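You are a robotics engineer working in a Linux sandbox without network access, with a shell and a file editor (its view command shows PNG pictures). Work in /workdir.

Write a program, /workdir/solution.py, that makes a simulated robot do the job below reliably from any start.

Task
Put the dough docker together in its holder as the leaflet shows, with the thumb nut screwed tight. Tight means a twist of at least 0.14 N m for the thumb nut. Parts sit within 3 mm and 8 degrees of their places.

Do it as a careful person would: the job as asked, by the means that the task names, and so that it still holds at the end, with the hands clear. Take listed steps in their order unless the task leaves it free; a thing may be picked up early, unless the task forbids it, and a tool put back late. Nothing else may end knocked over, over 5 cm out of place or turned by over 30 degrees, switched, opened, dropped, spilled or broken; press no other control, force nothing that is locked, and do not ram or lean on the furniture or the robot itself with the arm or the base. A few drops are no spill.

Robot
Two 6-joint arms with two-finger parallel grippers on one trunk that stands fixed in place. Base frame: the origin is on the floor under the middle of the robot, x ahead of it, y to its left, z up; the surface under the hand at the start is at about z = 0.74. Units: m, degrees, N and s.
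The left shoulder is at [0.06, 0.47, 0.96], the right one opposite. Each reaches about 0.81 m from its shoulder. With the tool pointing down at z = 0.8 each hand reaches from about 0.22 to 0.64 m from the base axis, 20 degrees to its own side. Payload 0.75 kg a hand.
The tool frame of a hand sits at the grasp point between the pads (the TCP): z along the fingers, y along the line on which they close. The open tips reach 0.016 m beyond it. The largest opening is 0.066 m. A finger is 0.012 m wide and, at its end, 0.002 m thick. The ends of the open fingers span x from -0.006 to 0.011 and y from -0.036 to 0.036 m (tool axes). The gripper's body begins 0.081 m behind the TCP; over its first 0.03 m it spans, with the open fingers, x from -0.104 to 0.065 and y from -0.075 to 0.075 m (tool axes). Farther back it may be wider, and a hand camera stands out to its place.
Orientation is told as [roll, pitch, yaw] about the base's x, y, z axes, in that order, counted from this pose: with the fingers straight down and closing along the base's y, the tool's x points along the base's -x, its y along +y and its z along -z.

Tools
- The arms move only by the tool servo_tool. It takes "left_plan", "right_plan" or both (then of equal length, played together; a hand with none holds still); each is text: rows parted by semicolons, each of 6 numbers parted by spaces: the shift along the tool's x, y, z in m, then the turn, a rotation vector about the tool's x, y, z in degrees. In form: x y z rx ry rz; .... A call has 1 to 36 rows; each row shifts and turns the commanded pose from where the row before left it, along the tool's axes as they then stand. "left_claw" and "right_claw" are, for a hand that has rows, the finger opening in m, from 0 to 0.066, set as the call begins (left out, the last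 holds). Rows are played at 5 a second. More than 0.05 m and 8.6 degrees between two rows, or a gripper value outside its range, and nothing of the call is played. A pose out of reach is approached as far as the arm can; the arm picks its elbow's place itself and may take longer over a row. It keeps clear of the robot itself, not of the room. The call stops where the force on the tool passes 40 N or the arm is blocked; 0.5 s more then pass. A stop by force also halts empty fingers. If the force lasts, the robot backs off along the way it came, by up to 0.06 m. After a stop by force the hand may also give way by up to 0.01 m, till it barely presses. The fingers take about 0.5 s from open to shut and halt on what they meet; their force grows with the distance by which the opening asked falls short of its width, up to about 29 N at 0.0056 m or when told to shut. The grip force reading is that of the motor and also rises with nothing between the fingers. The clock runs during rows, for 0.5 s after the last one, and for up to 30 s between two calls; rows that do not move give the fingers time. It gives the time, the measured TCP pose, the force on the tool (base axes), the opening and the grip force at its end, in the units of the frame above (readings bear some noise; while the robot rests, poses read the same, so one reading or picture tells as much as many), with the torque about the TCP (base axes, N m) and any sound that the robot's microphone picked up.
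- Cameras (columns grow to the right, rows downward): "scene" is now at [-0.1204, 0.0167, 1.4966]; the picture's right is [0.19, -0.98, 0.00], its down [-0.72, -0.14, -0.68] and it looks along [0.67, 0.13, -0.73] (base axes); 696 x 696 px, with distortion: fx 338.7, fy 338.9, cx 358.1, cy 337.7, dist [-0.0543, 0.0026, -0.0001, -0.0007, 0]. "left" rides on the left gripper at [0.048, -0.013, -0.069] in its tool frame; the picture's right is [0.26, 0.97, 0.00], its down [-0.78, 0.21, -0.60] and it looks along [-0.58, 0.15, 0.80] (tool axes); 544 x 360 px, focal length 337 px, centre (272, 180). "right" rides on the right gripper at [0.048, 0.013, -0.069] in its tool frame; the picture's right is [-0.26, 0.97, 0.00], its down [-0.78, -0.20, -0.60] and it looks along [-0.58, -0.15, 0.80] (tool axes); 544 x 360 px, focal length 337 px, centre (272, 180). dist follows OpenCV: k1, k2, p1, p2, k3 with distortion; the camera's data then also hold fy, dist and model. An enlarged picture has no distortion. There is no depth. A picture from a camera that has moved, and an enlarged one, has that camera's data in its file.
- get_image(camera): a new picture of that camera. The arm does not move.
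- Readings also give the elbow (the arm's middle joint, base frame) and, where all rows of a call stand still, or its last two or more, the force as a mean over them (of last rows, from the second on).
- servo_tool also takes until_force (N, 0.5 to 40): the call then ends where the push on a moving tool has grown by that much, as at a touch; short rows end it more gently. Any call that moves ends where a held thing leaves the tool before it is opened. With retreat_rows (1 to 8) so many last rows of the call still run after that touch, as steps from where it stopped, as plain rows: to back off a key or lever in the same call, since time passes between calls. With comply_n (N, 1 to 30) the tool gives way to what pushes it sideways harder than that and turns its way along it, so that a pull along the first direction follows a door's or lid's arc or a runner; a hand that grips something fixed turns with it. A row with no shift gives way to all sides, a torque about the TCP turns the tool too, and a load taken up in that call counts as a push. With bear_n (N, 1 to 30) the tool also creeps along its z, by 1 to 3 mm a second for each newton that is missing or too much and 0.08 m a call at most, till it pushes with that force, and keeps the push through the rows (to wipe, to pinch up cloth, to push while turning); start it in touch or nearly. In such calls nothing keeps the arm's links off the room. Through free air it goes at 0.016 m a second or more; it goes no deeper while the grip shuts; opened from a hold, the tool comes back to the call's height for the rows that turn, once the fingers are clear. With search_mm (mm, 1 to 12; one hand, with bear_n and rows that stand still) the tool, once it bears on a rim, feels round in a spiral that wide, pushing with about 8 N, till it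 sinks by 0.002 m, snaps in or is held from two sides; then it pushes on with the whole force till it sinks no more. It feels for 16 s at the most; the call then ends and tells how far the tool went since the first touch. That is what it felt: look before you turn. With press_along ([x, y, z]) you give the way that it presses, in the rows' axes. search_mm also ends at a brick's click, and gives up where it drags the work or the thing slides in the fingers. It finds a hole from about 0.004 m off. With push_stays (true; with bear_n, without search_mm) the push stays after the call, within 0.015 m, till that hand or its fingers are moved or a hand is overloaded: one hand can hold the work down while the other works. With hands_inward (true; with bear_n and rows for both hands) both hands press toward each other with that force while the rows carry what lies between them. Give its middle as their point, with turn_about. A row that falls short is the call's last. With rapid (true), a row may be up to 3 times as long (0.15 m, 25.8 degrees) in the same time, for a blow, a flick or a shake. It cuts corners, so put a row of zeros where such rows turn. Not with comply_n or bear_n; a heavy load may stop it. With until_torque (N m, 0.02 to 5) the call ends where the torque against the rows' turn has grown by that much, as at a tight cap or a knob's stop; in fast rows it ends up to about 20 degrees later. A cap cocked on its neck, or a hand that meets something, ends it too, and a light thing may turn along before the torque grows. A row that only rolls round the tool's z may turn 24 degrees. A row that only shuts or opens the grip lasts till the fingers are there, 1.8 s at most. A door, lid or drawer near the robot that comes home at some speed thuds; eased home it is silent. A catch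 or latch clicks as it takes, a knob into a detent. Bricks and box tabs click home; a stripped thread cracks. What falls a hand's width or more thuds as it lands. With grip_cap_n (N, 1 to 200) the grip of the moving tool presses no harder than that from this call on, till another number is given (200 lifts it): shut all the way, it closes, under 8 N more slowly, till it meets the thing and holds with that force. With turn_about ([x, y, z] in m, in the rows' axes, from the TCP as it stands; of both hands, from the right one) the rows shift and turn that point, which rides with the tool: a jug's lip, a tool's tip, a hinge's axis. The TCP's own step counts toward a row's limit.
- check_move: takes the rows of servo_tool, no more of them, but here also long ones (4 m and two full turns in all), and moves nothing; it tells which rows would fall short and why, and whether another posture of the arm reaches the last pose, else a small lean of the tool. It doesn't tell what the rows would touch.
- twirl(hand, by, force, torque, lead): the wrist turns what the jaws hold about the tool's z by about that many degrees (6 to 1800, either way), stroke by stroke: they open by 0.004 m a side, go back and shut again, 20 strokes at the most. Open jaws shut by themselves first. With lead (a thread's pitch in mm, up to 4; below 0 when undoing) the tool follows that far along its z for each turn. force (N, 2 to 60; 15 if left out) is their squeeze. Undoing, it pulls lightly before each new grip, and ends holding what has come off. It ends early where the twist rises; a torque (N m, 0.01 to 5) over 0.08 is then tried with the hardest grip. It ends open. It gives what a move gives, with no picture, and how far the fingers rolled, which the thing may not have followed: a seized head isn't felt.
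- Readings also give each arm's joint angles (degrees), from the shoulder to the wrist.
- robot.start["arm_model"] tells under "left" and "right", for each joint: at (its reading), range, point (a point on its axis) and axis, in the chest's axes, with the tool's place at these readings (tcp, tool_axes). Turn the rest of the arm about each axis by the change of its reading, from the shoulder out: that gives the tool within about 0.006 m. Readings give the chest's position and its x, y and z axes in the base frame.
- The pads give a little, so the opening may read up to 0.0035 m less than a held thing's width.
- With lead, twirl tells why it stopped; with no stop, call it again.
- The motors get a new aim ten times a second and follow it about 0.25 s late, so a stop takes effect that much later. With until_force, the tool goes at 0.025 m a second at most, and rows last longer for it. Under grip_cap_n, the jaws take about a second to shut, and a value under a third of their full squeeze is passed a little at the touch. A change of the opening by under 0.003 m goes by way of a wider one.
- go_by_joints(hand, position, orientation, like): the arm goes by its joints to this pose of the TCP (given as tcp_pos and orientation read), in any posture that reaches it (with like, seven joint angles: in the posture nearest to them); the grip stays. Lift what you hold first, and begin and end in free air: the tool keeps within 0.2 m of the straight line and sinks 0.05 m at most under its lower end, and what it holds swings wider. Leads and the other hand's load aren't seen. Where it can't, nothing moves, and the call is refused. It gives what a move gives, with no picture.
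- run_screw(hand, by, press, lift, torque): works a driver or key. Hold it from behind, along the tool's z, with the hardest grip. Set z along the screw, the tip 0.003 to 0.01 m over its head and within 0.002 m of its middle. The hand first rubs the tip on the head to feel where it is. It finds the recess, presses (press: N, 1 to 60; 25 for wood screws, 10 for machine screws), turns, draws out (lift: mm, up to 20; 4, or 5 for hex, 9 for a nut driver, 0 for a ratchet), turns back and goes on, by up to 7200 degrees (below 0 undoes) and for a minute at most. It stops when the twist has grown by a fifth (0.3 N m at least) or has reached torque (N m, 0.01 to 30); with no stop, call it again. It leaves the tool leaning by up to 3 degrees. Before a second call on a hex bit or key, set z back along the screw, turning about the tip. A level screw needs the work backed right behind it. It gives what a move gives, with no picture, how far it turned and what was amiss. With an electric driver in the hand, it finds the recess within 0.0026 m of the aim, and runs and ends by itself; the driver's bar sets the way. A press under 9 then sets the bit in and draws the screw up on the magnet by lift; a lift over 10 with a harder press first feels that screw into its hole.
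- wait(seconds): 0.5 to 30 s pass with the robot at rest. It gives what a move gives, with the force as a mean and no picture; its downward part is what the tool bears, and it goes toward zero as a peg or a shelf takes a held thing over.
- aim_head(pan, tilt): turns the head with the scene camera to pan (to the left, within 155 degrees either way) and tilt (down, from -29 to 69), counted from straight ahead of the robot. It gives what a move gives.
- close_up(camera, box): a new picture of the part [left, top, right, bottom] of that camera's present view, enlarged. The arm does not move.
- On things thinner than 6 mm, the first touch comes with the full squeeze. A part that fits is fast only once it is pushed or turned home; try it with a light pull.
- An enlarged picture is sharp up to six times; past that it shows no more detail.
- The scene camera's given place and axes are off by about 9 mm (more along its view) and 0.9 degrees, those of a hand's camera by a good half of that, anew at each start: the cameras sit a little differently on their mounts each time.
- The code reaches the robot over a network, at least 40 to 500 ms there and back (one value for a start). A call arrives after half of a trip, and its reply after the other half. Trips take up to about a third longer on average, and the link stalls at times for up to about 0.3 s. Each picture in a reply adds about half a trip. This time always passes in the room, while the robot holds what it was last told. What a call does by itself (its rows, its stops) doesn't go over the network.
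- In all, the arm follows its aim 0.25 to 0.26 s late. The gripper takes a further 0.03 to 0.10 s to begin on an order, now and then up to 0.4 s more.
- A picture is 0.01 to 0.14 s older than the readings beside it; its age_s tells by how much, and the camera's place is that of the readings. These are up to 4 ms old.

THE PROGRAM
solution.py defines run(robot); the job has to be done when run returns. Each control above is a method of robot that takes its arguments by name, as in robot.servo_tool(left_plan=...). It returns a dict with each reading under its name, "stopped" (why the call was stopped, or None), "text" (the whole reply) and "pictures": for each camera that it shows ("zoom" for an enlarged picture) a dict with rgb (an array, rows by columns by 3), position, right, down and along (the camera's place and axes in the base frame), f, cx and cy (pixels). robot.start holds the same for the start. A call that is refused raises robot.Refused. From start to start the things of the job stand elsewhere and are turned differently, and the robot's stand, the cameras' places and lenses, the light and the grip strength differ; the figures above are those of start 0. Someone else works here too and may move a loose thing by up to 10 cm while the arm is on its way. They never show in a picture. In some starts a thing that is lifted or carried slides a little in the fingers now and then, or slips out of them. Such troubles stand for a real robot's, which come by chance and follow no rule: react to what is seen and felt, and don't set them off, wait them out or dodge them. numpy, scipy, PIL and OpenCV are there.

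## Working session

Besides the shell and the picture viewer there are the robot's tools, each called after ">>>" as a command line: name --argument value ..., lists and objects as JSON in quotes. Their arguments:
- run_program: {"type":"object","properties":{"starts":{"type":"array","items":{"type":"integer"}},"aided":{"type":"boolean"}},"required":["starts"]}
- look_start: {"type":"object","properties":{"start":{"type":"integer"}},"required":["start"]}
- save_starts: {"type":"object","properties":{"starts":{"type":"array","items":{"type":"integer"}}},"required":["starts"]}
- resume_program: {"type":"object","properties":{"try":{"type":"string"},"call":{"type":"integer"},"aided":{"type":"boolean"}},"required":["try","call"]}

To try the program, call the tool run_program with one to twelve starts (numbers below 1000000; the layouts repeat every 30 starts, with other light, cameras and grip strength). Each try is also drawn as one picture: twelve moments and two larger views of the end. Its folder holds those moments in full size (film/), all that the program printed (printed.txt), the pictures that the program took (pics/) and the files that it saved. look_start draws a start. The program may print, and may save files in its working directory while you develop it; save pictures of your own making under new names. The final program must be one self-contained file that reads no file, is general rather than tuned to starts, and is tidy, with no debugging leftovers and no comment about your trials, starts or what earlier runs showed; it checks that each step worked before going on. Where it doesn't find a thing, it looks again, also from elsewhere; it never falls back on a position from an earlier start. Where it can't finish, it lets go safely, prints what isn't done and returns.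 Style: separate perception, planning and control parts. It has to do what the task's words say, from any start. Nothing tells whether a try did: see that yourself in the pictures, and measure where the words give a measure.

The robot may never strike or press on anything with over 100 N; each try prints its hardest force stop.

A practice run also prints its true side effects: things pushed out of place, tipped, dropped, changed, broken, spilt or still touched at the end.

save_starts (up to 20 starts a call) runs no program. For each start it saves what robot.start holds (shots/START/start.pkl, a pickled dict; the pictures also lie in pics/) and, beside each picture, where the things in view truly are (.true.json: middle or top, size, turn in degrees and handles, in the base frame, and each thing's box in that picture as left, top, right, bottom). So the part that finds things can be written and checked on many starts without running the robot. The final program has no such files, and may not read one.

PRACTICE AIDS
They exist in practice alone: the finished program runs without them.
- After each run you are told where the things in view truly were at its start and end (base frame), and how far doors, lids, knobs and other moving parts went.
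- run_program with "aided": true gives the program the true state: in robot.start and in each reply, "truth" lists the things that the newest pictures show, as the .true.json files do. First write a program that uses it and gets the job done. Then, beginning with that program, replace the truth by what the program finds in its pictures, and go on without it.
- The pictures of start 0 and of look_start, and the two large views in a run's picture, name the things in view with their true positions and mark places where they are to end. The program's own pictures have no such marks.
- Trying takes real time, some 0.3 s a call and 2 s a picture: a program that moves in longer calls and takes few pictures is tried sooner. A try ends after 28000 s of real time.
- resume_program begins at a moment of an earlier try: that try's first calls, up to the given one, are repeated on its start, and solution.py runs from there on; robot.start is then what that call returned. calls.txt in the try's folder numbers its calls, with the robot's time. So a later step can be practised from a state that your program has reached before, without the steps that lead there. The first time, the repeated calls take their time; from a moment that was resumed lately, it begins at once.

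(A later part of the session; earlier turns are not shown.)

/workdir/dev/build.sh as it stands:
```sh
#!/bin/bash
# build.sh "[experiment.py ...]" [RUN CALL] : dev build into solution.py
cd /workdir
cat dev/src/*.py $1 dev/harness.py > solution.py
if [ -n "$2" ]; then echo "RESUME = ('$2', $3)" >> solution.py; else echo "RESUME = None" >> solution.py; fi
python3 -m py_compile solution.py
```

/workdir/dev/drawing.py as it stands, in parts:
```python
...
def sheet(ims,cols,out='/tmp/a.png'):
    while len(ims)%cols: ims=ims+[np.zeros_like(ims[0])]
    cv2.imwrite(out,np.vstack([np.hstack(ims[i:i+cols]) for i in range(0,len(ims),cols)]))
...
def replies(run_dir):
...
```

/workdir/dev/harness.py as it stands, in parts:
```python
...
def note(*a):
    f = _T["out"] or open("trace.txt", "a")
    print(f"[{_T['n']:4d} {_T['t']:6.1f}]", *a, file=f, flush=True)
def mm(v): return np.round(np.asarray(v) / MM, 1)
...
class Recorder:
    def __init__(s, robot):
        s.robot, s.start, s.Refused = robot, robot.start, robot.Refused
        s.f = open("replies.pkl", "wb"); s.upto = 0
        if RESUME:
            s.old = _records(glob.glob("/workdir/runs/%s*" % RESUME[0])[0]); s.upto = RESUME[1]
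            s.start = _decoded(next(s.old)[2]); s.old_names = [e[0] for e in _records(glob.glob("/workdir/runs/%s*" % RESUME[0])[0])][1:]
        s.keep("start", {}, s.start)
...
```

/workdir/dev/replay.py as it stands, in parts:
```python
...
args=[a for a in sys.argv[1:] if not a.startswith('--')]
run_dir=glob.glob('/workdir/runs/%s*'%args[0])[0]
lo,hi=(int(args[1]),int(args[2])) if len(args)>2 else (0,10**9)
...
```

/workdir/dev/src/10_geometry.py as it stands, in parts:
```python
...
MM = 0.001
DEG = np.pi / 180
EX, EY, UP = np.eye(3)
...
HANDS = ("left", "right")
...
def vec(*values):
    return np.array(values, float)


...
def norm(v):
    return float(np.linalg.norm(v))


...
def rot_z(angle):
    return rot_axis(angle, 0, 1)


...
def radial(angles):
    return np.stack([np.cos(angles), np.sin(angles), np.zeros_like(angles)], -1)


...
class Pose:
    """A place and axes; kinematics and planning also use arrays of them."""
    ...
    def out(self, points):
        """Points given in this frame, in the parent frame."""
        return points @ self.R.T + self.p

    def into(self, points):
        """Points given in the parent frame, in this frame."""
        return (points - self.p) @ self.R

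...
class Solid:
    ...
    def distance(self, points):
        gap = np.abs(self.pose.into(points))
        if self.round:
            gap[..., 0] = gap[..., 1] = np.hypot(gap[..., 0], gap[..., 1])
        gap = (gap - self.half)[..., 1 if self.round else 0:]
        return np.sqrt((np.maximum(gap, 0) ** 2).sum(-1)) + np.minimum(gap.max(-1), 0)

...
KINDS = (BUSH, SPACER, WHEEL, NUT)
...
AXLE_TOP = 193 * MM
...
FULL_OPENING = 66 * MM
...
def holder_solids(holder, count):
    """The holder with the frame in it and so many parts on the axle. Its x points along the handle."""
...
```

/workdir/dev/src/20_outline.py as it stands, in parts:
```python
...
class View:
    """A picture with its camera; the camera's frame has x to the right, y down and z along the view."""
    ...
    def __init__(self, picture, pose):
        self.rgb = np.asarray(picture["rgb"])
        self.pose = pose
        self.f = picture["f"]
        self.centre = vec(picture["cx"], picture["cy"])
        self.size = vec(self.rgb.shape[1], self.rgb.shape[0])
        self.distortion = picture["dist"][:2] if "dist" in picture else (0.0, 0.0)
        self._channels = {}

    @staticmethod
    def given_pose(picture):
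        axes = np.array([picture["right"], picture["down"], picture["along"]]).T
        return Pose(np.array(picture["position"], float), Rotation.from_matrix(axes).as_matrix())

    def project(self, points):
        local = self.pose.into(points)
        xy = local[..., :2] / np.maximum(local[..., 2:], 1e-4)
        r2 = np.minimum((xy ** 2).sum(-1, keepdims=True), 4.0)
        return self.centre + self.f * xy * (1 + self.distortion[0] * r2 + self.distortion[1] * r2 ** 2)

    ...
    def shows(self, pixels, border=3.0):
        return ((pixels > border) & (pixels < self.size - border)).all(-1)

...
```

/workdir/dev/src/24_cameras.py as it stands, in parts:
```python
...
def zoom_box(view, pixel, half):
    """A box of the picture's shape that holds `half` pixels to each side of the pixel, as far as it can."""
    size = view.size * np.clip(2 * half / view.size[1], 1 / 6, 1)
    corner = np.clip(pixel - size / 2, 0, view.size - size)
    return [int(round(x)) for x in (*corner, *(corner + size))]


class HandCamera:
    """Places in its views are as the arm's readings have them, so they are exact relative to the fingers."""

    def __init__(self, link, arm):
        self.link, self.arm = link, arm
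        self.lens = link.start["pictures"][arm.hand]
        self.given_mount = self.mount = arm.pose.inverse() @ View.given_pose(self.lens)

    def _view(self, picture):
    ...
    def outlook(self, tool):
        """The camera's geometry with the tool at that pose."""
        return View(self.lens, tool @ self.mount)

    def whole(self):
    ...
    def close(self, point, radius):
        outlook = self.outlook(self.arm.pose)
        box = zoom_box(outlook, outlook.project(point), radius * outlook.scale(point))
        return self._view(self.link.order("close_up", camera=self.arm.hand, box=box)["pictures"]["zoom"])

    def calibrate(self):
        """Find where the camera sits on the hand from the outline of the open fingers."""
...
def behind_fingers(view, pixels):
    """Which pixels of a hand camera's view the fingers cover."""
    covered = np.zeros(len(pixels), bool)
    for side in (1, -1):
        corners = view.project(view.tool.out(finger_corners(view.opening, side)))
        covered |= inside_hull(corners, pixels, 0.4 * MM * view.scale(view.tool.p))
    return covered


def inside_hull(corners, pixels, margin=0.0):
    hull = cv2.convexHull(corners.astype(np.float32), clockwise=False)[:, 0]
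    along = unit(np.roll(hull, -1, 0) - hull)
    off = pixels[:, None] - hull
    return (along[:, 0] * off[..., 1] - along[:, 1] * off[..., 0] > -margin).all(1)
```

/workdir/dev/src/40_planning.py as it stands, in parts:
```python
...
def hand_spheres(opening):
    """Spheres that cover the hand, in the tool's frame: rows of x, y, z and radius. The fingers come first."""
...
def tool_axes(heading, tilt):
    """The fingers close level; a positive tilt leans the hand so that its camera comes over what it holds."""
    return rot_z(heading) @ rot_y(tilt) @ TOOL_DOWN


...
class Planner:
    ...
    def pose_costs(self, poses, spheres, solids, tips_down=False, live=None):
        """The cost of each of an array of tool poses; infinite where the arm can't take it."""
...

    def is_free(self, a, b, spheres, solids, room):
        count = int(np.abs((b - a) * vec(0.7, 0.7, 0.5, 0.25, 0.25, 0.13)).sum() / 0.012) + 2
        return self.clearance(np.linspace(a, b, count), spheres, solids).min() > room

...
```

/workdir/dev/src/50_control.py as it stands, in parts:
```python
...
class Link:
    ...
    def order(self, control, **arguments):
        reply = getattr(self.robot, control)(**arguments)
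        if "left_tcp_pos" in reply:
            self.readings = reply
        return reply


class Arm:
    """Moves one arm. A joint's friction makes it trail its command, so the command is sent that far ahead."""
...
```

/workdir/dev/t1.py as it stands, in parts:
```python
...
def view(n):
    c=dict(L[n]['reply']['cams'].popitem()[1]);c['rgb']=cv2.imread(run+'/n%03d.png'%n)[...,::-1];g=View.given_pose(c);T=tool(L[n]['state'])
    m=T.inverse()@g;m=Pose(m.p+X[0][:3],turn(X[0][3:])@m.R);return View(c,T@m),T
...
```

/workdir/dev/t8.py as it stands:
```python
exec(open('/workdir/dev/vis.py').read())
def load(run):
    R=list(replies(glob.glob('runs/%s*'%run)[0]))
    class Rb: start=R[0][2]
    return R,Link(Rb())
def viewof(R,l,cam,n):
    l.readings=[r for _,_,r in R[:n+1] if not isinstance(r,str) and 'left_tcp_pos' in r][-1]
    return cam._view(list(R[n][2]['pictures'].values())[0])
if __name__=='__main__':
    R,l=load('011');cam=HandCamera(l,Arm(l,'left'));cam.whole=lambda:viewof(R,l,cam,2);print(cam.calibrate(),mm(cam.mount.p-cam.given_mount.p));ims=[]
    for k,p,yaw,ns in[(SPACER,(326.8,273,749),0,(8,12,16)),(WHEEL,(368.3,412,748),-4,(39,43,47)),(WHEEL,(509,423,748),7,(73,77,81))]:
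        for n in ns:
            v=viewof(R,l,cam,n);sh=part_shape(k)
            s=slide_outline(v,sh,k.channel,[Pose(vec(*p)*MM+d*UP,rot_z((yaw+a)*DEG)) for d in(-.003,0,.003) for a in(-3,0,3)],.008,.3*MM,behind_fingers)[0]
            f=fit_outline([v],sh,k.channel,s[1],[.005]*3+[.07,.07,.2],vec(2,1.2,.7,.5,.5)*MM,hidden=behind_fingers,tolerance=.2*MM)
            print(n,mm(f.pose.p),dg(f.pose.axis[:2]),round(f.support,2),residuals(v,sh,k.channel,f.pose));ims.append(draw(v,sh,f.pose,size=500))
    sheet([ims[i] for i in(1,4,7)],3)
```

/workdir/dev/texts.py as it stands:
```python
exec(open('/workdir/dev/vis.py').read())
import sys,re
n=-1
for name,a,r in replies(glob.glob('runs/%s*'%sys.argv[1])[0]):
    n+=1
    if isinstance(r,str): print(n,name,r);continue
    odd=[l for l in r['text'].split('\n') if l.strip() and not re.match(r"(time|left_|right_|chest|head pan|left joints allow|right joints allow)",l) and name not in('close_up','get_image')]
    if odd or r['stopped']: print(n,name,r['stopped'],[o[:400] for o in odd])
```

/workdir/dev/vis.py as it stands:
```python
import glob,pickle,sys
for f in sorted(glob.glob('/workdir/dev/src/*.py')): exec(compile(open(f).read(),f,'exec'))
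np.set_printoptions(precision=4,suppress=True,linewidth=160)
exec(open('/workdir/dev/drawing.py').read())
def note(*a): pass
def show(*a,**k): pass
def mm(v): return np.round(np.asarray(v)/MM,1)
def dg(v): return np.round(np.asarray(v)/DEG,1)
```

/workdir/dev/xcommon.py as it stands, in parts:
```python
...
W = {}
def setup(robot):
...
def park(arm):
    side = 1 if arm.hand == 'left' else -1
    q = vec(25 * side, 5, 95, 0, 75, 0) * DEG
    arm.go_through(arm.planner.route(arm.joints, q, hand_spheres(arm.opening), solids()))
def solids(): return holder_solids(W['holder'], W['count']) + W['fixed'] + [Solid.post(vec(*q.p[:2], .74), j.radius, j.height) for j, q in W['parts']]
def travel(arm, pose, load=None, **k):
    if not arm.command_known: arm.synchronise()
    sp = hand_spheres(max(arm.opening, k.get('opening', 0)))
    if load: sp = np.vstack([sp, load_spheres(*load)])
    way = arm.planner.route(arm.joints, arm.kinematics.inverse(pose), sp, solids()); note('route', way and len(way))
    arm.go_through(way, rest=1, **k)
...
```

View /tmp/a.png

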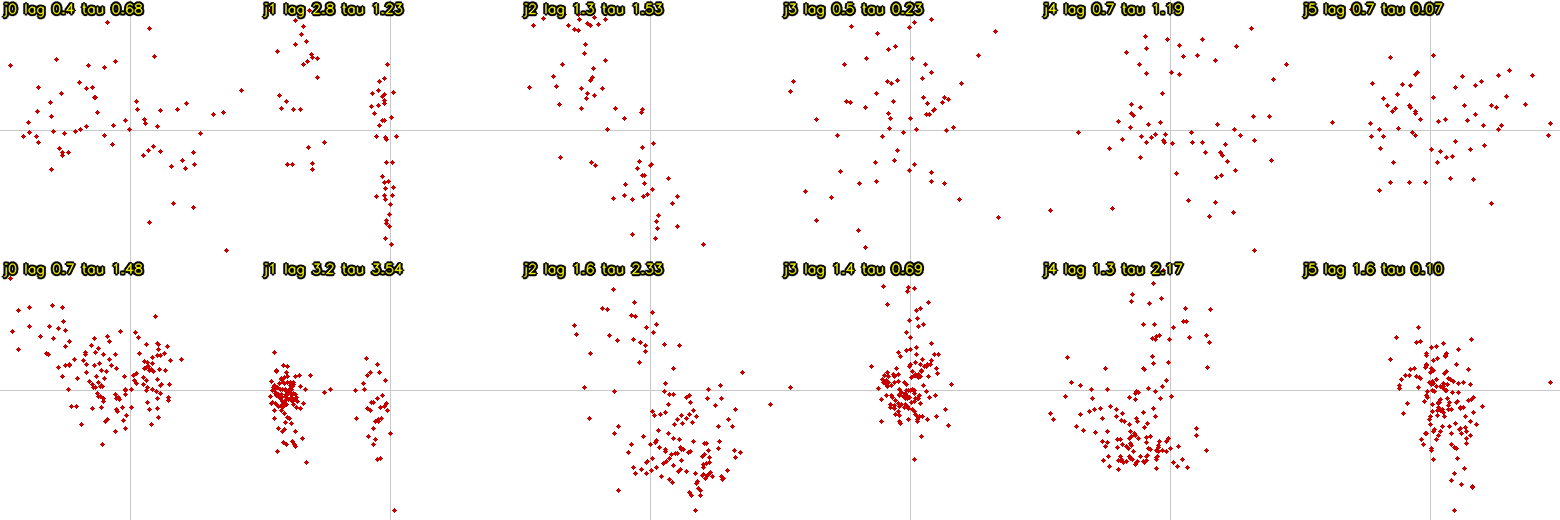

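```bash
cd /workdir && python3 - <<'E'
p='/workdir/dev/src/24_cameras.py'
s=open(p).read()
s=s.replace('''class HandCamera:''','''class SceneCamera:
    """The camera on the head. Its given place is corrected once a hand has found the holder."""

    TILE = 180

    def __init__(self, link):
        self.link = link
        self.correction = Pose(np.zeros(3))

    def _view(self, picture):
        return View(picture, self.correction @ View.given_pose(picture))

    def aim(self, pan):
        self.link.order("aim_head", pan=float(pan / DEG), tilt=50.0)

    def whole(self):
        return self._view(self.link.order("get_image", camera="scene")["pictures"]["scene"])

    def tiles(self, whole, points):
        """Enlarged pictures that together show these points."""
        pixels = np.clip(whole.project(points), 0, whole.size)
        low, high = pixels.min(0), pixels.max(0)
        middles = [np.linspace(a + self.TILE / 2, b - self.TILE / 2, int(np.ceil((b - a - 40) / (self.TILE - 30))))
                   for a, b in zip(low, high)]
        boxes = [zoom_box(whole, vec(*middle), self.TILE / 2) for middle in itertools.product(*middles)]
        return [self._view(self.link.order("close_up", camera="scene", box=box)["pictures"]["zoom"]) for box in boxes]


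class HandCamera:''')
s=s.replace('''        return View(self.lens, tool @ self.mount)
''','''        view = View(self.lens, tool @ self.mount)
        view.tool, view.opening = tool, FULL_OPENING
        return view
''')
s=s.replace('''def inside_hull(''','''def in_sight(view, points, solids=()):
    """Which points show in the view, with neither the fingers nor one of the solids before them."""
    pixels = view.project(points)
    clear = view.shows(pixels, 10) & (view.pose.into(points)[:, 2] > 0)
    if view.tool is not None:
        clear[clear] = ~behind_fingers(view, pixels[clear])
    for solid in solids:
        corners = solid.corners()
        if clear.any() and view.pose.into(corners)[:, 2].min() > 0:
            clear[clear] = ~inside_hull(view.project(corners), pixels[clear])
    return clear


def inside_hull(''')
s=s.replace('''    covered = np.zeros(len(pixels), bool)
    for side in (1, -1):''','''    covered = np.zeros(len(pixels), bool)
    for side in (1, -1) if view.tool is not None else ():''')
open(p,'w').write(s)
p='/workdir/dev/src/20_outline.py'
s=open(p).read()
s=s.replace('''        self._channels = {}

    @staticmethod''','''        self.tool = self.opening = None
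        self._channels = {}

    @staticmethod''')
open(p,'w').write(s)
p='/workdir/dev/src/40_planning.py'
s=open(p).read()
s=s.replace('''    def is_free(self''','''    def lookouts(self, middle, solids):
        """Tool poses, well above all things, from which the hand's camera looks down around that point."""
        count = 2500
        places = middle * vec(1, 1, 0) + self.random.uniform((-0.2, -0.25, 1.0), (0.2, 0.25, 1.03), (count, 3))
        poses = Pose(places, tool_axes(self.random.uniform(0, 360, count) * DEG, self.random.uniform(-10, 35, count) * DEG))
        costs = self.pose_costs(poses, hand_spheres(FULL_OPENING) + vec(0, 0, 0, 15 * MM), solids)
        return [Pose(poses.p[i], poses.R[i]) for i in np.flatnonzero(costs < 0.5)[:250]]

    def is_free(self''')
open(p,'w').write(s)
E
cat > dev/x5.py <<'E'
def run(robot):
    setup(robot); link = W['left'].link; H = W['holder']; scene = SceneCamera(link)
    note([ (t['name'], t['centre']) for t in robot.start['truth'] if 'leaflet' in t['name']])
    scene.aim(0); scene.whole()
    scene.aim(np.arctan2(H.p[1], H.p[0] + .1)); whole = scene.whole()
    grid = np.array([(x, H.p[1] + y, .75) for x in np.arange(.19, .8, .02) for y in np.arange(-.42, .421, .02)])
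    tiles = scene.tiles(whole, grid); note(len(tiles), 'tiles')
    blockers = holder_solids(H, 0)
    keys = H.out(vec((-35, -35, 8), (-35, 35, 8), (194, -35, 8), (194, 35, 8), (80, -35, 8), (80, 35, 8), (0, 0, 193), (0, 0, 100), (140, 0, 108)) * MM)
    keys = np.vstack([keys + .025 * radial(np.array(a)) for a in np.arange(4) * np.pi / 2])
    options = [(W[h], p) for h in HANDS for p in W[h].planner.lookouts(H.p, solids())]; note(len(options))
    arm, pose = max(options, key=lambda o: in_sight(o[0].cam.outlook(o[1]), keys).mean() - norm(o[1].p - H.p - .2 * UP))
    note(arm.hand, mm(pose.p - H.p), in_sight(arm.cam.outlook(pose), keys).mean())
    travel(arm, pose); view = arm.cam.whole(); arm.cam.close(H.p + AXLE_TOP * UP, .03)
    unseen = grid[~in_sight(whole, grid, blockers) & (np.min([s.distance(grid) for s in blockers], 0) > .015)]; unseen = unseen[~in_sight(view, unseen, blockers)]
    note(len(unseen))
    if not len(unseen): unseen = grid[(grid[:, 0] < .24) & (abs(grid[:, 1] - H.p[1]) < .3)]
    other, pose = max(options, key=lambda o: in_sight(o[0].cam.outlook(o[1]), unseen, blockers).mean())
    if other is not arm: park(arm)
    travel(other, pose); other.cam.whole()
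E
dev/build.sh "dev/xcommon.py dev/x5.py"
```

```text
(no output)
```

>>> run_program --starts '[0,1,2,3,4,5,6,7,8,9]' --aided true

```text
start 0: the program ran to its end; ended at 31 s after 20 calls; force stops 0; side effects: none; picture: runs/015_start0/film.png
truly, at the start (base frame, m): end bush middle [0.599, -0.159, 0.745], turned 2.0 degrees; pin wheel middle [0.222, 0.221, 0.746], turned -2.0 degrees; wheel spacer middle [0.269, 0.471, 0.745], turned 8.0 degrees; pin wheel middle [0.369, 0.412, 0.746], turned 83.0 degrees; wheel spacer middle [0.327, 0.273, 0.745], turned -48.0 degrees; pin wheel middle [0.453, 0.236, 0.746], turned 40.0 degrees; wheel spacer middle [0.38, -0.11, 0.745], turned 77.0 degrees; pin wheel middle [0.509, 0.425, 0.746], turned -175.0 degrees; wheel spacer middle [0.267, 0.095, 0.745], turned -99.0 degrees; pin wheel middle [0.542, 0.229, 0.746], turned 96.0 degrees; wheel spacer middle [0.513, 0.055, 0.745], turned 0.0 degrees; pin wheel middle [0.233, 0.309, 0.746], turned -74.0 degrees; end bush middle [0.255, -0.132, 0.745], turned -15.0 degrees; thumb nut middle [0.319, -0.024, 0.75], turned -105.0 degrees; docker frame middle [0.4, 0.074, 0.842], turned -90.0 degrees; flower batter mould middle [0.375, -0.29, 0.759], turned -110.0 degrees
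truly, at the end (base frame, m): end bush middle [0.599, -0.159, 0.745], turned 2.0 degrees; pin wheel middle [0.222, 0.221, 0.746], turned -2.0 degrees; wheel spacer middle [0.269, 0.471, 0.745], turned 8.0 degrees; pin wheel middle [0.369, 0.412, 0.746], turned 83.0 degrees; wheel spacer middle [0.327, 0.273, 0.745], turned -48.0 degrees; pin wheel middle [0.453, 0.236, 0.746], turned 40.0 degrees; wheel spacer middle [0.38, -0.11, 0.745], turned 77.0 degrees; pin wheel middle [0.509, 0.425, 0.746], turned -175.0 degrees; wheel spacer middle [0.267, 0.095, 0.745], turned -99.0 degrees; pin wheel middle [0.542, 0.229, 0.746], turned 96.0 degrees; wheel spacer middle [0.513, 0.055, 0.745], turned 0.0 degrees; pin wheel middle [0.233, 0.309, 0.746], turned -74.0 degrees; end bush middle [0.255, -0.132, 0.745], turned -15.0 degrees; thumb nut middle [0.319, -0.024, 0.75], turned -105.0 degrees; docker frame middle [0.4, 0.074, 0.842], turned -90.0 degrees; rosette board middle [0.4, -0.58, 0.754], turned -90.0 degrees

start 1: the program ran to its end; ended at 41 s after 22 calls; force stops 0; side effects: none; picture: runs/015_start1/film.png
truly, at the start (base frame, m): end bush middle [0.551, -0.244, 0.745], turned -143.0 degrees; pin wheel middle [0.351, 0.14, 0.746], turned -67.0 degrees; pin wheel middle [0.284, 0.034, 0.746], turned -35.0 degrees; wheel spacer middle [0.408, -0.153, 0.745], turned -53.0 degrees; pin wheel middle [0.481, -0.018, 0.746], turned -66.0 degrees; wheel spacer middle [0.333, -0.044, 0.745], turned -121.0 degrees; pin wheel middle [0.3, 0.369, 0.746], turned 79.0 degrees; wheel spacer middle [0.352, -0.179, 0.745], turned 52.0 degrees; pin wheel middle [0.529, 0.167, 0.746], turned 31.0 degrees; wheel spacer middle [0.266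, -0.254, 0.745], turned -139.0 degrees; pin wheel middle [0.41, 0.293, 0.746], turned 24.0 degrees; end bush middle [0.552, -0.092, 0.745], turned 134.0 degrees; thumb nut middle [0.336, -0.124, 0.75], turned -132.0 degrees; docker frame middle [0.4, -0.026, 0.842], turned -90.0 degrees; flower batter mould middle [0.375, -0.39, 0.759], turned -110.0 degrees; heart batter mould middle [0.287, -0.48, 0.759], turned -82.0 degrees
truly, at the end (base frame, m): end bush middle [0.551, -0.244, 0.745], turned -143.0 degrees; pin wheel middle [0.351, 0.14, 0.746], turned -67.0 degrees; pin wheel middle [0.284, 0.034, 0.746], turned -35.0 degrees; wheel spacer middle [0.408, -0.153, 0.745], turned -53.0 degrees; pin wheel middle [0.481, -0.018, 0.746], turned -66.0 degrees; wheel spacer middle [0.333, -0.044, 0.745], turned -121.0 degrees; pin wheel middle [0.3, 0.369, 0.746], turned 79.0 degrees; wheel spacer middle [0.352, -0.179, 0.745], turned 52.0 degrees; pin wheel middle [0.529, 0.167, 0.746], turned 31.0 degrees; wheel spacer middle [0.266, -0.254, 0.745], turned -139.0 degrees; pin wheel middle [0.41, 0.293, 0.746], turned 24.0 degrees; end bush middle [0.552, -0.092, 0.745], turned 134.0 degrees; thumb nut middle [0.336, -0.124, 0.75], turned -132.0 degrees; rosette board middle [0.4, -0.68, 0.754], turned -90.0 degrees; herb dip middle [0.43, 0.455, 0.755], turned -90.0 degrees; heart batter mould middle [0.287, -0.48, 0.759], turned -82.0 degrees
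truly, parts that move: pizza box right side turns from 90 (shut) to 0 (open) degrees: 0 at the start, 0 to 0 on the way, 0 at the end

start 2: the program ran to its end; ended at 33 s after 22 calls; force stops 0; side effects: none; picture: runs/015_start2/film.png
truly, at the start (base frame, m): end bush middle [0.527, -0.127, 0.745], turned -98.0 degrees; pin wheel middle [0.589, 0.168, 0.746], turned 98.0 degrees; wheel spacer middle [0.523, 0.038, 0.745], turned 81.0 degrees; pin wheel middle [0.277, 0.224, 0.746], turned -78.0 degrees; wheel spacer middle [0.342, 0.001, 0.745], turned 130.0 degrees; pin wheel middle [0.479, 0.43, 0.746], turned -99.0 degrees; wheel spacer middle [0.39, 0.029, 0.745], turned -104.0 degrees; pin wheel middle [0.373, 0.168, 0.746], turned 6.0 degrees; wheel spacer middle [0.334, -0.084, 0.745], turned -56.0 degrees; pin wheel middle [0.47, 0.25, 0.746], turned 86.0 degrees; wheel spacer middle [0.657, -0.141, 0.745], turned 98.0 degrees; pin wheel middle [0.478, 0.326, 0.746], turned -7.0 degrees; end bush middle [0.595, -0.025, 0.745], turned 96.0 degrees; thumb nut middle [0.512, 0.109, 0.75], turned 55.0 degrees; docker frame middle [0.45, 0.074, 0.842], turned -90.0 degrees; flower batter mould middle [0.425, -0.29, 0.759], turned -110.0 degrees
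truly, at the end (base frame, m): end bush middle [0.527, -0.127, 0.745], turned -98.0 degrees; pin wheel middle [0.589, 0.168, 0.746], turned 98.0 degrees; wheel spacer middle [0.523, 0.038, 0.745], turned 81.0 degrees; pin wheel middle [0.277, 0.224, 0.746], turned -78.0 degrees; wheel spacer middle [0.342, 0.001, 0.745], turned 130.0 degrees; pin wheel middle [0.479, 0.43, 0.746], turned -99.0 degrees; wheel spacer middle [0.39, 0.029, 0.745], turned -104.0 degrees; pin wheel middle [0.373, 0.168, 0.746], turned 6.0 degrees; wheel spacer middle [0.334, -0.084, 0.745], turned -56.0 degrees; pin wheel middle [0.47, 0.25, 0.746], turned 86.0 degrees; wheel spacer middle [0.657, -0.141, 0.745], turned 98.0 degrees; pin wheel middle [0.478, 0.326, 0.746], turned -7.0 degrees; end bush middle [0.595, -0.025, 0.745], turned 96.0 degrees; thumb nut middle [0.512, 0.109, 0.75], turned 55.0 degrees; docker frame middle [0.45, 0.074, 0.842], turned -90.0 degrees; rosette board middle [0.45, -0.58, 0.754], turned -90.0 degrees
truly, parts that move: pizza box right side turns from 90 (shut) to 0 (open) degrees: 0 at the start, 0 to 0 on the way, 0 at the end

start 3: the program ran to its end; ended at 27 s after 18 calls; force stops 0; side effects: none; picture: runs/015_start3/film.png
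truly, at the start (base frame, m): end bush middle [0.6, -0.263, 0.745], turned 105.0 degrees; pin wheel middle [0.498, 0.107, 0.746], turned -84.0 degrees; wheel spacer middle [0.257, 0.223, 0.745], turned 140.0 degrees; pin wheel middle [0.433, 0.269, 0.746], turned -144.0 degrees; wheel spacer middle [0.384, 0.003, 0.745], turned -177.0 degrees; pin wheel middle [0.292, 0.011, 0.746], turned -166.0 degrees; wheel spacer middle [0.546, -0.187, 0.745], turned 114.0 degrees; pin wheel middle [0.398, 0.174, 0.746], turned -104.0 degrees; wheel spacer middle [0.252, -0.195, 0.745], turned 84.0 degrees; pin wheel middle [0.531, -0.037, 0.746], turned 149.0 degrees; wheel spacer middle [0.548, -0.245, 0.745], turned -114.0 degrees; pin wheel middle [0.532, 0.278, 0.746], turned 97.0 degrees; end bush middle [0.393, -0.168, 0.745], turned 95.0 degrees; thumb nut middle [0.4, -0.105, 0.75], turned 91.0 degrees; docker frame middle [0.45, -0.076, 0.842], turned -90.0 degrees; flower batter mould middle [0.425, -0.44, 0.759], turned -110.0 degrees
truly, at the end (base frame, m): end bush middle [0.6, -0.263, 0.745], turned 105.0 degrees; pin wheel middle [0.498, 0.107, 0.746], turned -84.0 degrees; wheel spacer middle [0.257, 0.223, 0.745], turned 140.0 degrees; pin wheel middle [0.433, 0.269, 0.746], turned -144.0 degrees; wheel spacer middle [0.384, 0.003, 0.745], turned -177.0 degrees; pin wheel middle [0.292, 0.011, 0.746], turned -166.0 degrees; wheel spacer middle [0.546, -0.187, 0.745], turned 114.0 degrees; pin wheel middle [0.398, 0.174, 0.746], turned -104.0 degrees; wheel spacer middle [0.252, -0.195, 0.745], turned 84.0 degrees; pin wheel middle [0.531, -0.037, 0.746], turned 149.0 degrees; wheel spacer middle [0.548, -0.245, 0.745], turned -114.0 degrees; pin wheel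 middle [0.532, 0.278, 0.746], turned 97.0 degrees; end bush middle [0.393, -0.168, 0.745], turned 95.0 degrees; thumb nut middle [0.4, -0.105, 0.75], turned 91.0 degrees; heart batter mould middle [0.337, -0.53, 0.759], turned -82.0 degrees; rosette board middle [0.45, -0.73, 0.754], turned -90.0 degrees
truly, parts that move: pizza box front wall turns from 90 (shut) to 0 (open) degrees: -0 at the start, -0 to -0 on the way, -0 at the end

start 4: the program ran to its end; ended at 35 s after 19 calls; force stops 0; side effects: none; picture: runs/015_start4/film.png
truly, at the start (base frame, m): end bush middle [0.598, -0.101, 0.745], turned -85.0 degrees; pin wheel middle [0.44, 0.15, 0.746], turned -180.0 degrees; wheel spacer middle [0.408, -0.163, 0.745], turned -121.0 degrees; pin wheel middle [0.384, 0.271, 0.746], turned -23.0 degrees; wheel spacer middle [0.645, -0.076, 0.745], turned -171.0 degrees; pin wheel middle [0.491, 0.266, 0.746], turned 20.0 degrees; wheel spacer middle [0.431, 0.0, 0.745], turned 114.0 degrees; pin wheel middle [0.321, -0.112, 0.746], turned 24.0 degrees; wheel spacer middle [0.576, 0.03, 0.745], turned 2.0 degrees; pin wheel middle [0.666, 0.231, 0.746], turned -81.0 degrees; pin wheel middle [0.536, 0.105, 0.746], turned 49.0 degrees; end bush middle [0.314, -0.203, 0.745], turned -176.0 degrees; thumb nut middle [0.463, -0.374, 0.75], turned -33.0 degrees; docker frame middle [0.5, -0.126, 0.842], turned -90.0 degrees; tomato dip middle [0.44, 0.355, 0.755], turned -90.0 degrees; herb dip middle [0.53, 0.355, 0.755], turned -90.0 degrees
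truly, at the end (base frame, m): end bush middle [0.598, -0.101, 0.745], turned -85.0 degrees; pin wheel middle [0.44, 0.15, 0.746], turned -180.0 degrees; wheel spacer middle [0.408, -0.163, 0.745], turned -121.0 degrees; pin wheel middle [0.384, 0.271, 0.746], turned -23.0 degrees; wheel spacer middle [0.645, -0.076, 0.745], turned -171.0 degrees; pin wheel middle [0.491, 0.266, 0.746], turned 20.0 degrees; wheel spacer middle [0.431, 0.0, 0.745], turned 114.0 degrees; pin wheel middle [0.321, -0.112, 0.746], turned 24.0 degrees; wheel spacer middle [0.576, 0.03, 0.745], turned 2.0 degrees; pin wheel middle [0.666, 0.231, 0.746], turned -81.0 degrees; wheel spacer middle [0.586, -0.252, 0.745], turned -176.0 degrees; pin wheel middle [0.536, 0.105, 0.746], turned 49.0 degrees; end bush middle [0.314, -0.203, 0.745], turned -176.0 degrees; thumb nut middle [0.463, -0.374, 0.75], turned -33.0 degrees; heart batter mould middle [0.387, -0.58, 0.759], turned -82.0 degrees; tomato dip middle [0.44, 0.355, 0.755], turned -90.0 degrees
truly, parts that move: pizza box front wall turns from 90 (shut) to 0 (open) degrees: -0 at the start, -0 to -0 on the way, -0 at the end; pizza box wall top turns from 90 (shut) to 0 (open) degrees: -0 at the start, -0 to -0 on the way, -0 at the end

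start 5: the program ran to its end; ended at 32 s after 19 calls; force stops 0; side effects: none; picture: runs/015_start5/film.png
truly, at the start (base frame, m): end bush middle [0.474, -0.055, 0.745], turned -118.0 degrees; pin wheel middle [0.211, -0.176, 0.746], turned -91.0 degrees; wheel spacer middle [0.374, 0.032, 0.745], turned -99.0 degrees; pin wheel middle [0.227, 0.107, 0.746], turned -20.0 degrees; wheel spacer middle [0.296, -0.049, 0.745], turned 51.0 degrees; pin wheel middle [0.394, 0.139, 0.746], turned 115.0 degrees; wheel spacer middle [0.482, -0.256, 0.745], turned 146.0 degrees; pin wheel middle [0.393, 0.265, 0.746], turned -162.0 degrees; wheel spacer middle [0.345, -0.292, 0.745], turned -102.0 degrees; pin wheel middle [0.49, -0.162, 0.746], turned -86.0 degrees; wheel spacer middle [0.277, -0.265, 0.745], turned -112.0 degrees; pin wheel middle [0.513, 0.019, 0.746], turned -149.0 degrees; end bush middle [0.274, 0.01, 0.745], turned -85.0 degrees; thumb nut middle [0.294, -0.142, 0.75], turned -105.0 degrees; docker frame middle [0.4, -0.126, 0.842], turned -90.0 degrees; tomato dip middle [0.34, 0.355, 0.755], turned -90.0 degrees
truly, at the end (base frame, m): end bush middle [0.474, -0.055, 0.745], turned -118.0 degrees; pin wheel middle [0.211, -0.176, 0.746], turned -91.0 degrees; wheel spacer middle [0.374, 0.032, 0.745], turned -99.0 degrees; pin wheel middle [0.227, 0.107, 0.746], turned -20.0 degrees; wheel spacer middle [0.296, -0.049, 0.745], turned 51.0 degrees; pin wheel middle [0.394, 0.139, 0.746], turned 115.0 degrees; pin wheel middle [0.393, 0.265, 0.746], turned -162.0 degrees; wheel spacer middle [0.345, -0.292, 0.745], turned -102.0 degrees; pin wheel middle [0.49, -0.162, 0.746], turned -86.0 degrees; wheel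 spacer middle [0.277, -0.265, 0.745], turned -112.0 degrees; pin wheel middle [0.513, 0.019, 0.746], turned -149.0 degrees; end bush middle [0.274, 0.01, 0.745], turned -85.0 degrees; thumb nut middle [0.294, -0.142, 0.75], turned -105.0 degrees; heart batter mould middle [0.287, -0.58, 0.759], turned -82.0 degrees; clover batter mould middle [0.46, -0.58, 0.759], turned -76.0 degrees; flower batter mould middle [0.375, -0.49, 0.759], turned -110.0 degrees

start 6: the program ran to its end; ended at 37 s after 23 calls; force stops 0; side effects: none; picture: runs/015_start6/film.png
truly, at the start (base frame, m): end bush middle [0.39, -0.153, 0.745], turned 17.0 degrees; pin wheel middle [0.263, 0.117, 0.746], turned -9.0 degrees; wheel spacer middle [0.532, 0.026, 0.745], turned 31.0 degrees; pin wheel middle [0.324, 0.338, 0.746], turned 166.0 degrees; pin wheel middle [0.264, 0.229, 0.746], turned -153.0 degrees; wheel spacer middle [0.248, -0.229, 0.745], turned 4.0 degrees; pin wheel middle [0.487, 0.116, 0.746], turned 36.0 degrees; wheel spacer middle [0.259, -0.073, 0.745], turned 31.0 degrees; pin wheel middle [0.541, 0.246, 0.746], turned 120.0 degrees; wheel spacer middle [0.552, -0.033, 0.745], turned 27.0 degrees; pin wheel middle [0.38, 0.22, 0.746], turned -145.0 degrees; end bush middle [0.449, -0.002, 0.745], turned 48.0 degrees; thumb nut middle [0.343, 0.129, 0.75], turned 23.0 degrees; docker frame middle [0.4, 0.024, 0.842], turned -90.0 degrees; dough docker leaflet middle [0.712, 0.135, 0.873], turned -90.0 degrees; flower batter mould middle [0.375, -0.34, 0.759], turned -110.0 degrees
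truly, at the end (base frame, m): end bush middle [0.39, -0.153, 0.745], turned 17.0 degrees; pin wheel middle [0.263, 0.117, 0.746], turned -9.0 degrees; wheel spacer middle [0.532, 0.026, 0.745], turned 31.0 degrees; pin wheel middle [0.324, 0.338, 0.746], turned 166.0 degrees; pin wheel middle [0.264, 0.229, 0.746], turned -153.0 degrees; wheel spacer middle [0.248, -0.229, 0.745], turned 4.0 degrees; pin wheel middle [0.487, 0.116, 0.746], turned 36.0 degrees; wheel spacer middle [0.259, -0.073, 0.745], turned 31.0 degrees; pin wheel middle [0.541, 0.246, 0.746], turned 120.0 degrees; wheel spacer middle [0.552, -0.033, 0.745], turned 27.0 degrees; pin wheel middle [0.38, 0.22, 0.746], turned -145.0 degrees; end bush middle [0.449, -0.002, 0.745], turned 48.0 degrees; thumb nut middle [0.343, 0.129, 0.75], turned 23.0 degrees; docker frame middle [0.4, 0.024, 0.842], turned -90.0 degrees; rosette board middle [0.4, -0.63, 0.754], turned -90.0 degrees; heart batter mould middle [0.287, -0.43, 0.759], turned -82.0 degrees
truly, parts that move: pizza box right side turns from 90 (shut) to 0 (open) degrees: 0 at the start, 0 to 0 on the way, 0 at the end; pizza box right back ear turns from 90 (shut) to 0 (open) degrees: 0 at the start, 0 to 0 on the way, 0 at the end

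start 7: the program ran to its end; ended at 26 s after 21 calls; force stops 0; side effects: none; picture: runs/015_start7/film.png
truly, at the start (base frame, m): end bush middle [0.367, -0.193, 0.745], turned 121.0 degrees; pin wheel middle [0.326, 0.091, 0.746], turned 96.0 degrees; wheel spacer middle [0.379, -0.07, 0.745], turned -89.0 degrees; pin wheel middle [0.358, 0.189, 0.746], turned -37.0 degrees; wheel spacer middle [0.307, -0.196, 0.745], turned 20.0 degrees; pin wheel middle [0.536, 0.171, 0.746], turned 0.0 degrees; wheel spacer middle [0.564, -0.057, 0.745], turned -173.0 degrees; pin wheel middle [0.274, -0.011, 0.746], turned -143.0 degrees; wheel spacer middle [0.514, -0.215, 0.745], turned 150.0 degrees; pin wheel middle [0.334, 0.282, 0.746], turned 3.0 degrees; wheel spacer middle [0.443, -0.221, 0.745], turned -127.0 degrees; pin wheel middle [0.523, -0.136, 0.746], turned -106.0 degrees; end bush middle [0.234, -0.257, 0.745], turned -91.0 degrees; thumb nut middle [0.353, -0.249, 0.75], turned 24.0 degrees; docker frame middle [0.45, -0.076, 0.842], turned -90.0 degrees
truly, at the end (base frame, m): end bush middle [0.367, -0.193, 0.745], turned 121.0 degrees; pin wheel middle [0.326, 0.091, 0.746], turned 96.0 degrees; wheel spacer middle [0.379, -0.07, 0.745], turned -89.0 degrees; pin wheel middle [0.358, 0.189, 0.746], turned -37.0 degrees; wheel spacer middle [0.307, -0.196, 0.745], turned 20.0 degrees; pin wheel middle [0.536, 0.171, 0.746], turned 0.0 degrees; wheel spacer middle [0.564, -0.057, 0.745], turned -173.0 degrees; pin wheel middle [0.274, -0.011, 0.746], turned -143.0 degrees; wheel spacer middle [0.514, -0.215, 0.745], turned 150.0 degrees; pin wheel middle [0.334, 0.282, 0.746], turned 3.0 degrees; wheel spacer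 middle [0.443, -0.221, 0.745], turned -127.0 degrees; pin wheel middle [0.523, -0.136, 0.746], turned -106.0 degrees; end bush middle [0.234, -0.257, 0.745], turned -91.0 degrees; thumb nut middle [0.353, -0.249, 0.75], turned 24.0 degrees; heart batter mould middle [0.337, -0.53, 0.759], turned -82.0 degrees; rosette board middle [0.45, -0.73, 0.754], turned -90.0 degrees
truly, parts that move: pizza box front wall turns from 90 (shut) to 0 (open) degrees: -0 at the start, -0 to -0 on the way, -0 at the end

start 8: the program ran to its end; ended at 33 s after 19 calls; force stops 0; side effects: none; picture: runs/015_start8/film.png
truly, at the start (base frame, m): end bush middle [0.278, -0.26, 0.745], turned -67.0 degrees; pin wheel middle [0.491, -0.105, 0.746], turned -169.0 degrees; wheel spacer middle [0.335, -0.215, 0.745], turned -30.0 degrees; pin wheel middle [0.326, 0.236, 0.746], turned -151.0 degrees; pin wheel middle [0.283, -0.102, 0.746], turned 4.0 degrees; wheel spacer middle [0.615, -0.285, 0.745], turned 124.0 degrees; pin wheel middle [0.368, 0.055, 0.746], turned -118.0 degrees; wheel spacer middle [0.467, -0.032, 0.745], turned -62.0 degrees; pin wheel middle [0.476, 0.074, 0.746], turned -151.0 degrees; wheel spacer middle [0.525, -0.288, 0.745], turned 131.0 degrees; pin wheel middle [0.42, 0.232, 0.746], turned 32.0 degrees; end bush middle [0.441, -0.273, 0.745], turned -129.0 degrees; thumb nut middle [0.471, -0.378, 0.75], turned -39.0 degrees; docker frame middle [0.4, -0.126, 0.842], turned -90.0 degrees; tomato dip middle [0.34, 0.355, 0.755], turned -90.0 degrees; herb dip middle [0.43, 0.355, 0.755], turned -90.0 degrees
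truly, at the end (base frame, m): end bush middle [0.278, -0.26, 0.745], turned -67.0 degrees; pin wheel middle [0.491, -0.105, 0.746], turned -169.0 degrees; wheel spacer middle [0.335, -0.215, 0.745], turned -30.0 degrees; pin wheel middle [0.326, 0.236, 0.746], turned -151.0 degrees; pin wheel middle [0.283, -0.102, 0.746], turned 4.0 degrees; wheel spacer middle [0.615, -0.285, 0.745], turned 124.0 degrees; pin wheel middle [0.368, 0.055, 0.746], turned -118.0 degrees; wheel spacer middle [0.467, -0.032, 0.745], turned -62.0 degrees; pin wheel middle [0.476, 0.074, 0.746], turned -151.0 degrees; wheel spacer middle [0.525, -0.288, 0.745], turned 131.0 degrees; pin wheel middle [0.42, 0.232, 0.746], turned 32.0 degrees; end bush middle [0.441, -0.273, 0.745], turned -129.0 degrees; thumb nut middle [0.471, -0.378, 0.75], turned -39.0 degrees; heart batter mould middle [0.287, -0.58, 0.759], turned -82.0 degrees; clover batter mould middle [0.46, -0.58, 0.759], turned -76.0 degrees; flower batter mould middle [0.375, -0.49, 0.759], turned -110.0 degrees
truly, parts that move: pizza box left side turns from 90 (shut) to 0 (open) degrees: 0 at the start, 0 to 0 on the way, 0 at the end; pizza box back wall turns from 90 (shut) to 0 (open) degrees: -0 at the start, -0 to -0 on the way, -0 at the end

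start 9: the program ran to its end; ended at 36 s after 22 calls; force stops 0; side effects: none; picture: runs/015_start9/film.png
truly, at the start (base frame, m): end bush middle [0.377, 0.079, 0.745], turned 3.0 degrees; pin wheel middle [0.355, 0.157, 0.746], turned 93.0 degrees; wheel spacer middle [0.283, 0.069, 0.745], turned -94.0 degrees; pin wheel middle [0.656, 0.367, 0.746], turned -29.0 degrees; wheel spacer middle [0.55, 0.14, 0.745], turned 3.0 degrees; pin wheel middle [0.458, 0.306, 0.746], turned -4.0 degrees; wheel spacer middle [0.29, 0.239, 0.745], turned 0.0 degrees; pin wheel middle [0.567, -0.024, 0.746], turned -135.0 degrees; wheel spacer middle [0.402, -0.061, 0.745], turned -31.0 degrees; pin wheel middle [0.304, 0.33, 0.746], turned 31.0 degrees; wheel spacer middle [0.393, -0.245, 0.745], turned 42.0 degrees; pin wheel middle [0.47, 0.212, 0.746], turned -29.0 degrees; end bush middle [0.347, -0.19, 0.745], turned -6.0 degrees; thumb nut middle [0.344, -0.099, 0.75], turned -100.0 degrees; docker frame middle [0.45, -0.026, 0.842], turned -90.0 degrees; tomato dip middle [0.39, 0.455, 0.755], turned -90.0 degrees
truly, at the end (base frame, m): end bush middle [0.377, 0.079, 0.745], turned 3.0 degrees; pin wheel middle [0.355, 0.157, 0.746], turned 93.0 degrees; wheel spacer middle [0.283, 0.069, 0.745], turned -94.0 degrees; pin wheel middle [0.656, 0.367, 0.746], turned -29.0 degrees; wheel spacer middle [0.55, 0.14, 0.745], turned 3.0 degrees; pin wheel middle [0.458, 0.306, 0.746], turned -4.0 degrees; wheel spacer middle [0.29, 0.239, 0.745], turned 0.0 degrees; pin wheel middle [0.567, -0.024, 0.746], turned -135.0 degrees; wheel spacer middle [0.402, -0.061, 0.745], turned -31.0 degrees; pin wheel middle [0.304, 0.33, 0.746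], turned 31.0 degrees; wheel spacer middle [0.393, -0.245, 0.745], turned 42.0 degrees; pin wheel middle [0.47, 0.212, 0.746], turned -29.0 degrees; end bush middle [0.347, -0.19, 0.745], turned -6.0 degrees; thumb nut middle [0.344, -0.099, 0.75], turned -100.0 degrees; rosette board middle [0.45, -0.68, 0.754], turned -90.0 degrees; heart batter mould middle [0.337, -0.48, 0.759], turned -82.0 degrees
```

```bash
cd /workdir
cat > dev/sv.py <<'E'
__name__='x';exec(open('/workdir/dev/t8.py').read())
def survey_data(s,run='015'):
    R,l=load('%s_start%d/'%(run,s));d=dict(tiles=[],hand=[],wholes=[],truth={},zoom=[]);cams={}
    for n,(name,a,r) in enumerate(R):
        if isinstance(r,str): continue
        for t in r.get('truth',[]): d['truth'][(t['name'],tuple(np.round(t['centre'],2)))]=t
        if name=='get_image' and a['camera'] in HANDS:
            h=a['camera']
            if h not in cams:
                l.readings=l.start;cams[h]=cam=HandCamera(l,Arm(l,h));cam.whole=lambda:viewof(R,l,cam,n);cam.calibrate()
            else: d['hand'].append(viewof(R,l,cams[h],n))
        elif name=='close_up' and a['camera'] in HANDS: d['zoom'].append(viewof(R,l,cams[a['camera']],n))
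        elif name=='get_image': p=r['pictures']['scene'];d['wholes'].append(View(p,View.given_pose(p)))
        elif name=='close_up': p=r['pictures']['zoom'];d['tiles'].append(View(p,View.given_pose(p)))
    T=list(d['truth'].values());F=[t for t in T if t['name']=='docker frame'][0]['centre']
    d['holder']=Pose(vec(F[0],F[1]+.096,.74),rot_z(-90*DEG))
    d['parts']=[(k,vec(*t['centre']),t['yaw']) for t in T for k in KINDS if k.name==t['name']]
    d['leaflet']=[t for t in T if t['name']=='dough docker leaflet']
    return d
E
cat > /tmp/t.py <<'E'
exec(open('/workdir/dev/sv.py').read())
D=[survey_data(s) for s in range(10)]
pickle.dump(1,open('/tmp/x','wb'))
for d in D: print(len(d['tiles']),len(d['parts']),d['holder'].p,[(t['centre'],t['yaw'],t['size']) for t in d['leaflet']])
d=D[1];ims=[cv2.resize(v.rgb[...,::-1].copy(),(520,520),interpolation=cv2.INTER_AREA) for v in d['wholes'][1:]+d['tiles']][:7]
ims+=[np.pad(v.rgb[:,12:532,::-1],((80,80),(0,0),(0,0))) for v in d['hand']]
sheet(ims,3)
E
python3 /tmp/t.py
```

```text
Traceback (most recent call last):
  File "/tmp/t.py", line 2, in <module>
    D=[survey_data(s) for s in range(10)]
       ~~~~~~~~~~~^^^
  File "<string>", line 3, in survey_data
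  File "<string>", line 3, in load
  File "<string>", line 23, in replies
FileNotFoundError: [Errno 2] No such file or directory: 'runs/015_start0/film/replies.pkl'
```

View /tmp/a.png

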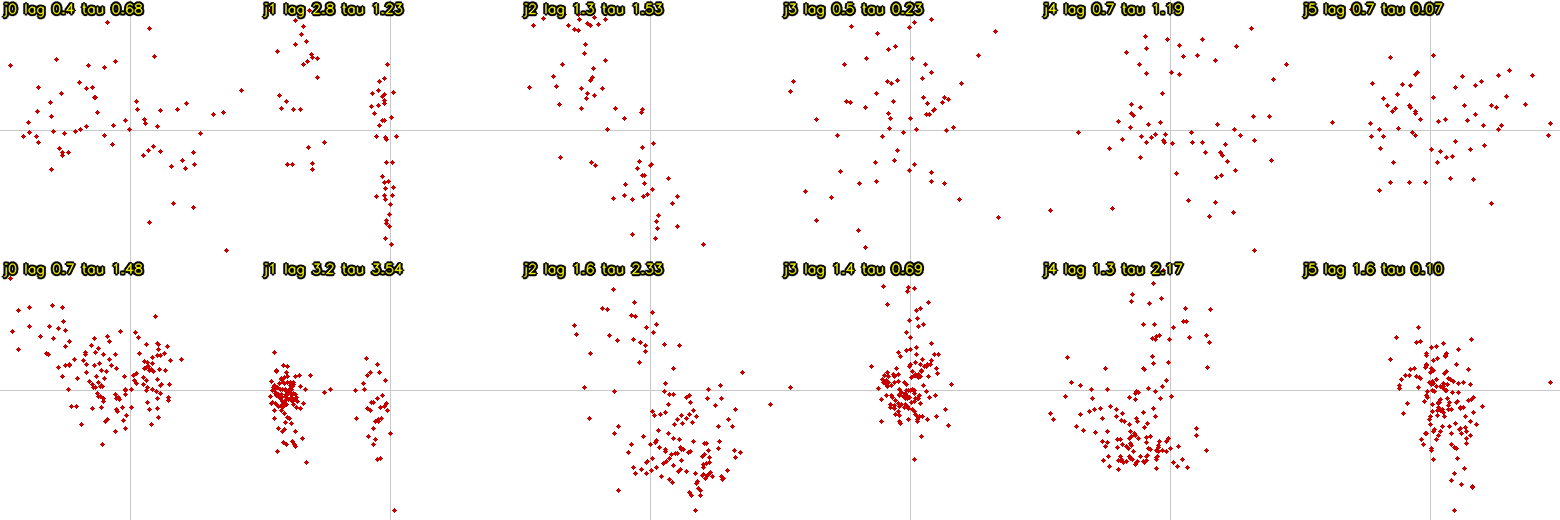

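```bash
cd /workdir && sed -i "s|glob.glob('runs/%s\*'%run)\[0\]|sorted(glob.glob('/workdir/runs/%s*'%run))[0]|" dev/t8.py && sed -i "s|'%s_start%d/'|'%s_start%d'|" dev/sv.py && sed -i "s|glob.glob('/workdir/runs/%s\*'%args\[0\])\[0\]|sorted(glob.glob('/workdir/runs/%s*'%args[0]))[0]|" dev/replay.py && sed -i 's|glob.glob("/workdir/runs/%s\*" % RESUME\[0\])\[0\]|sorted(glob.glob("/workdir/runs/%s*" % RESUME[0]))[0]|g' dev/harness.py && sed -i "s|glob.glob('runs/%s\*'%sys.argv\[1\])\[0\]|sorted(glob.glob('/workdir/runs/%s*'%sys.argv[1]))[0]|" dev/texts.py && python3 /tmp/t.py
```

```text
4 14 [0.4  0.17 0.74] []
6 14 [0.4  0.07 0.74] []
6 14 [0.45 0.17 0.74] []
3 14 [0.45 0.02 0.74] []
3 14 [ 0.5  -0.03  0.74] []
3 14 [ 0.4  -0.03  0.74] []
6 14 [0.4  0.12 0.74] [([0.712, 0.135, 0.873], -90.0, [0.42, 0.193, 0.265])]
6 14 [0.45 0.02 0.74] []
3 14 [ 0.4  -0.03  0.74] []
6 14 [0.45 0.07 0.74] []
```

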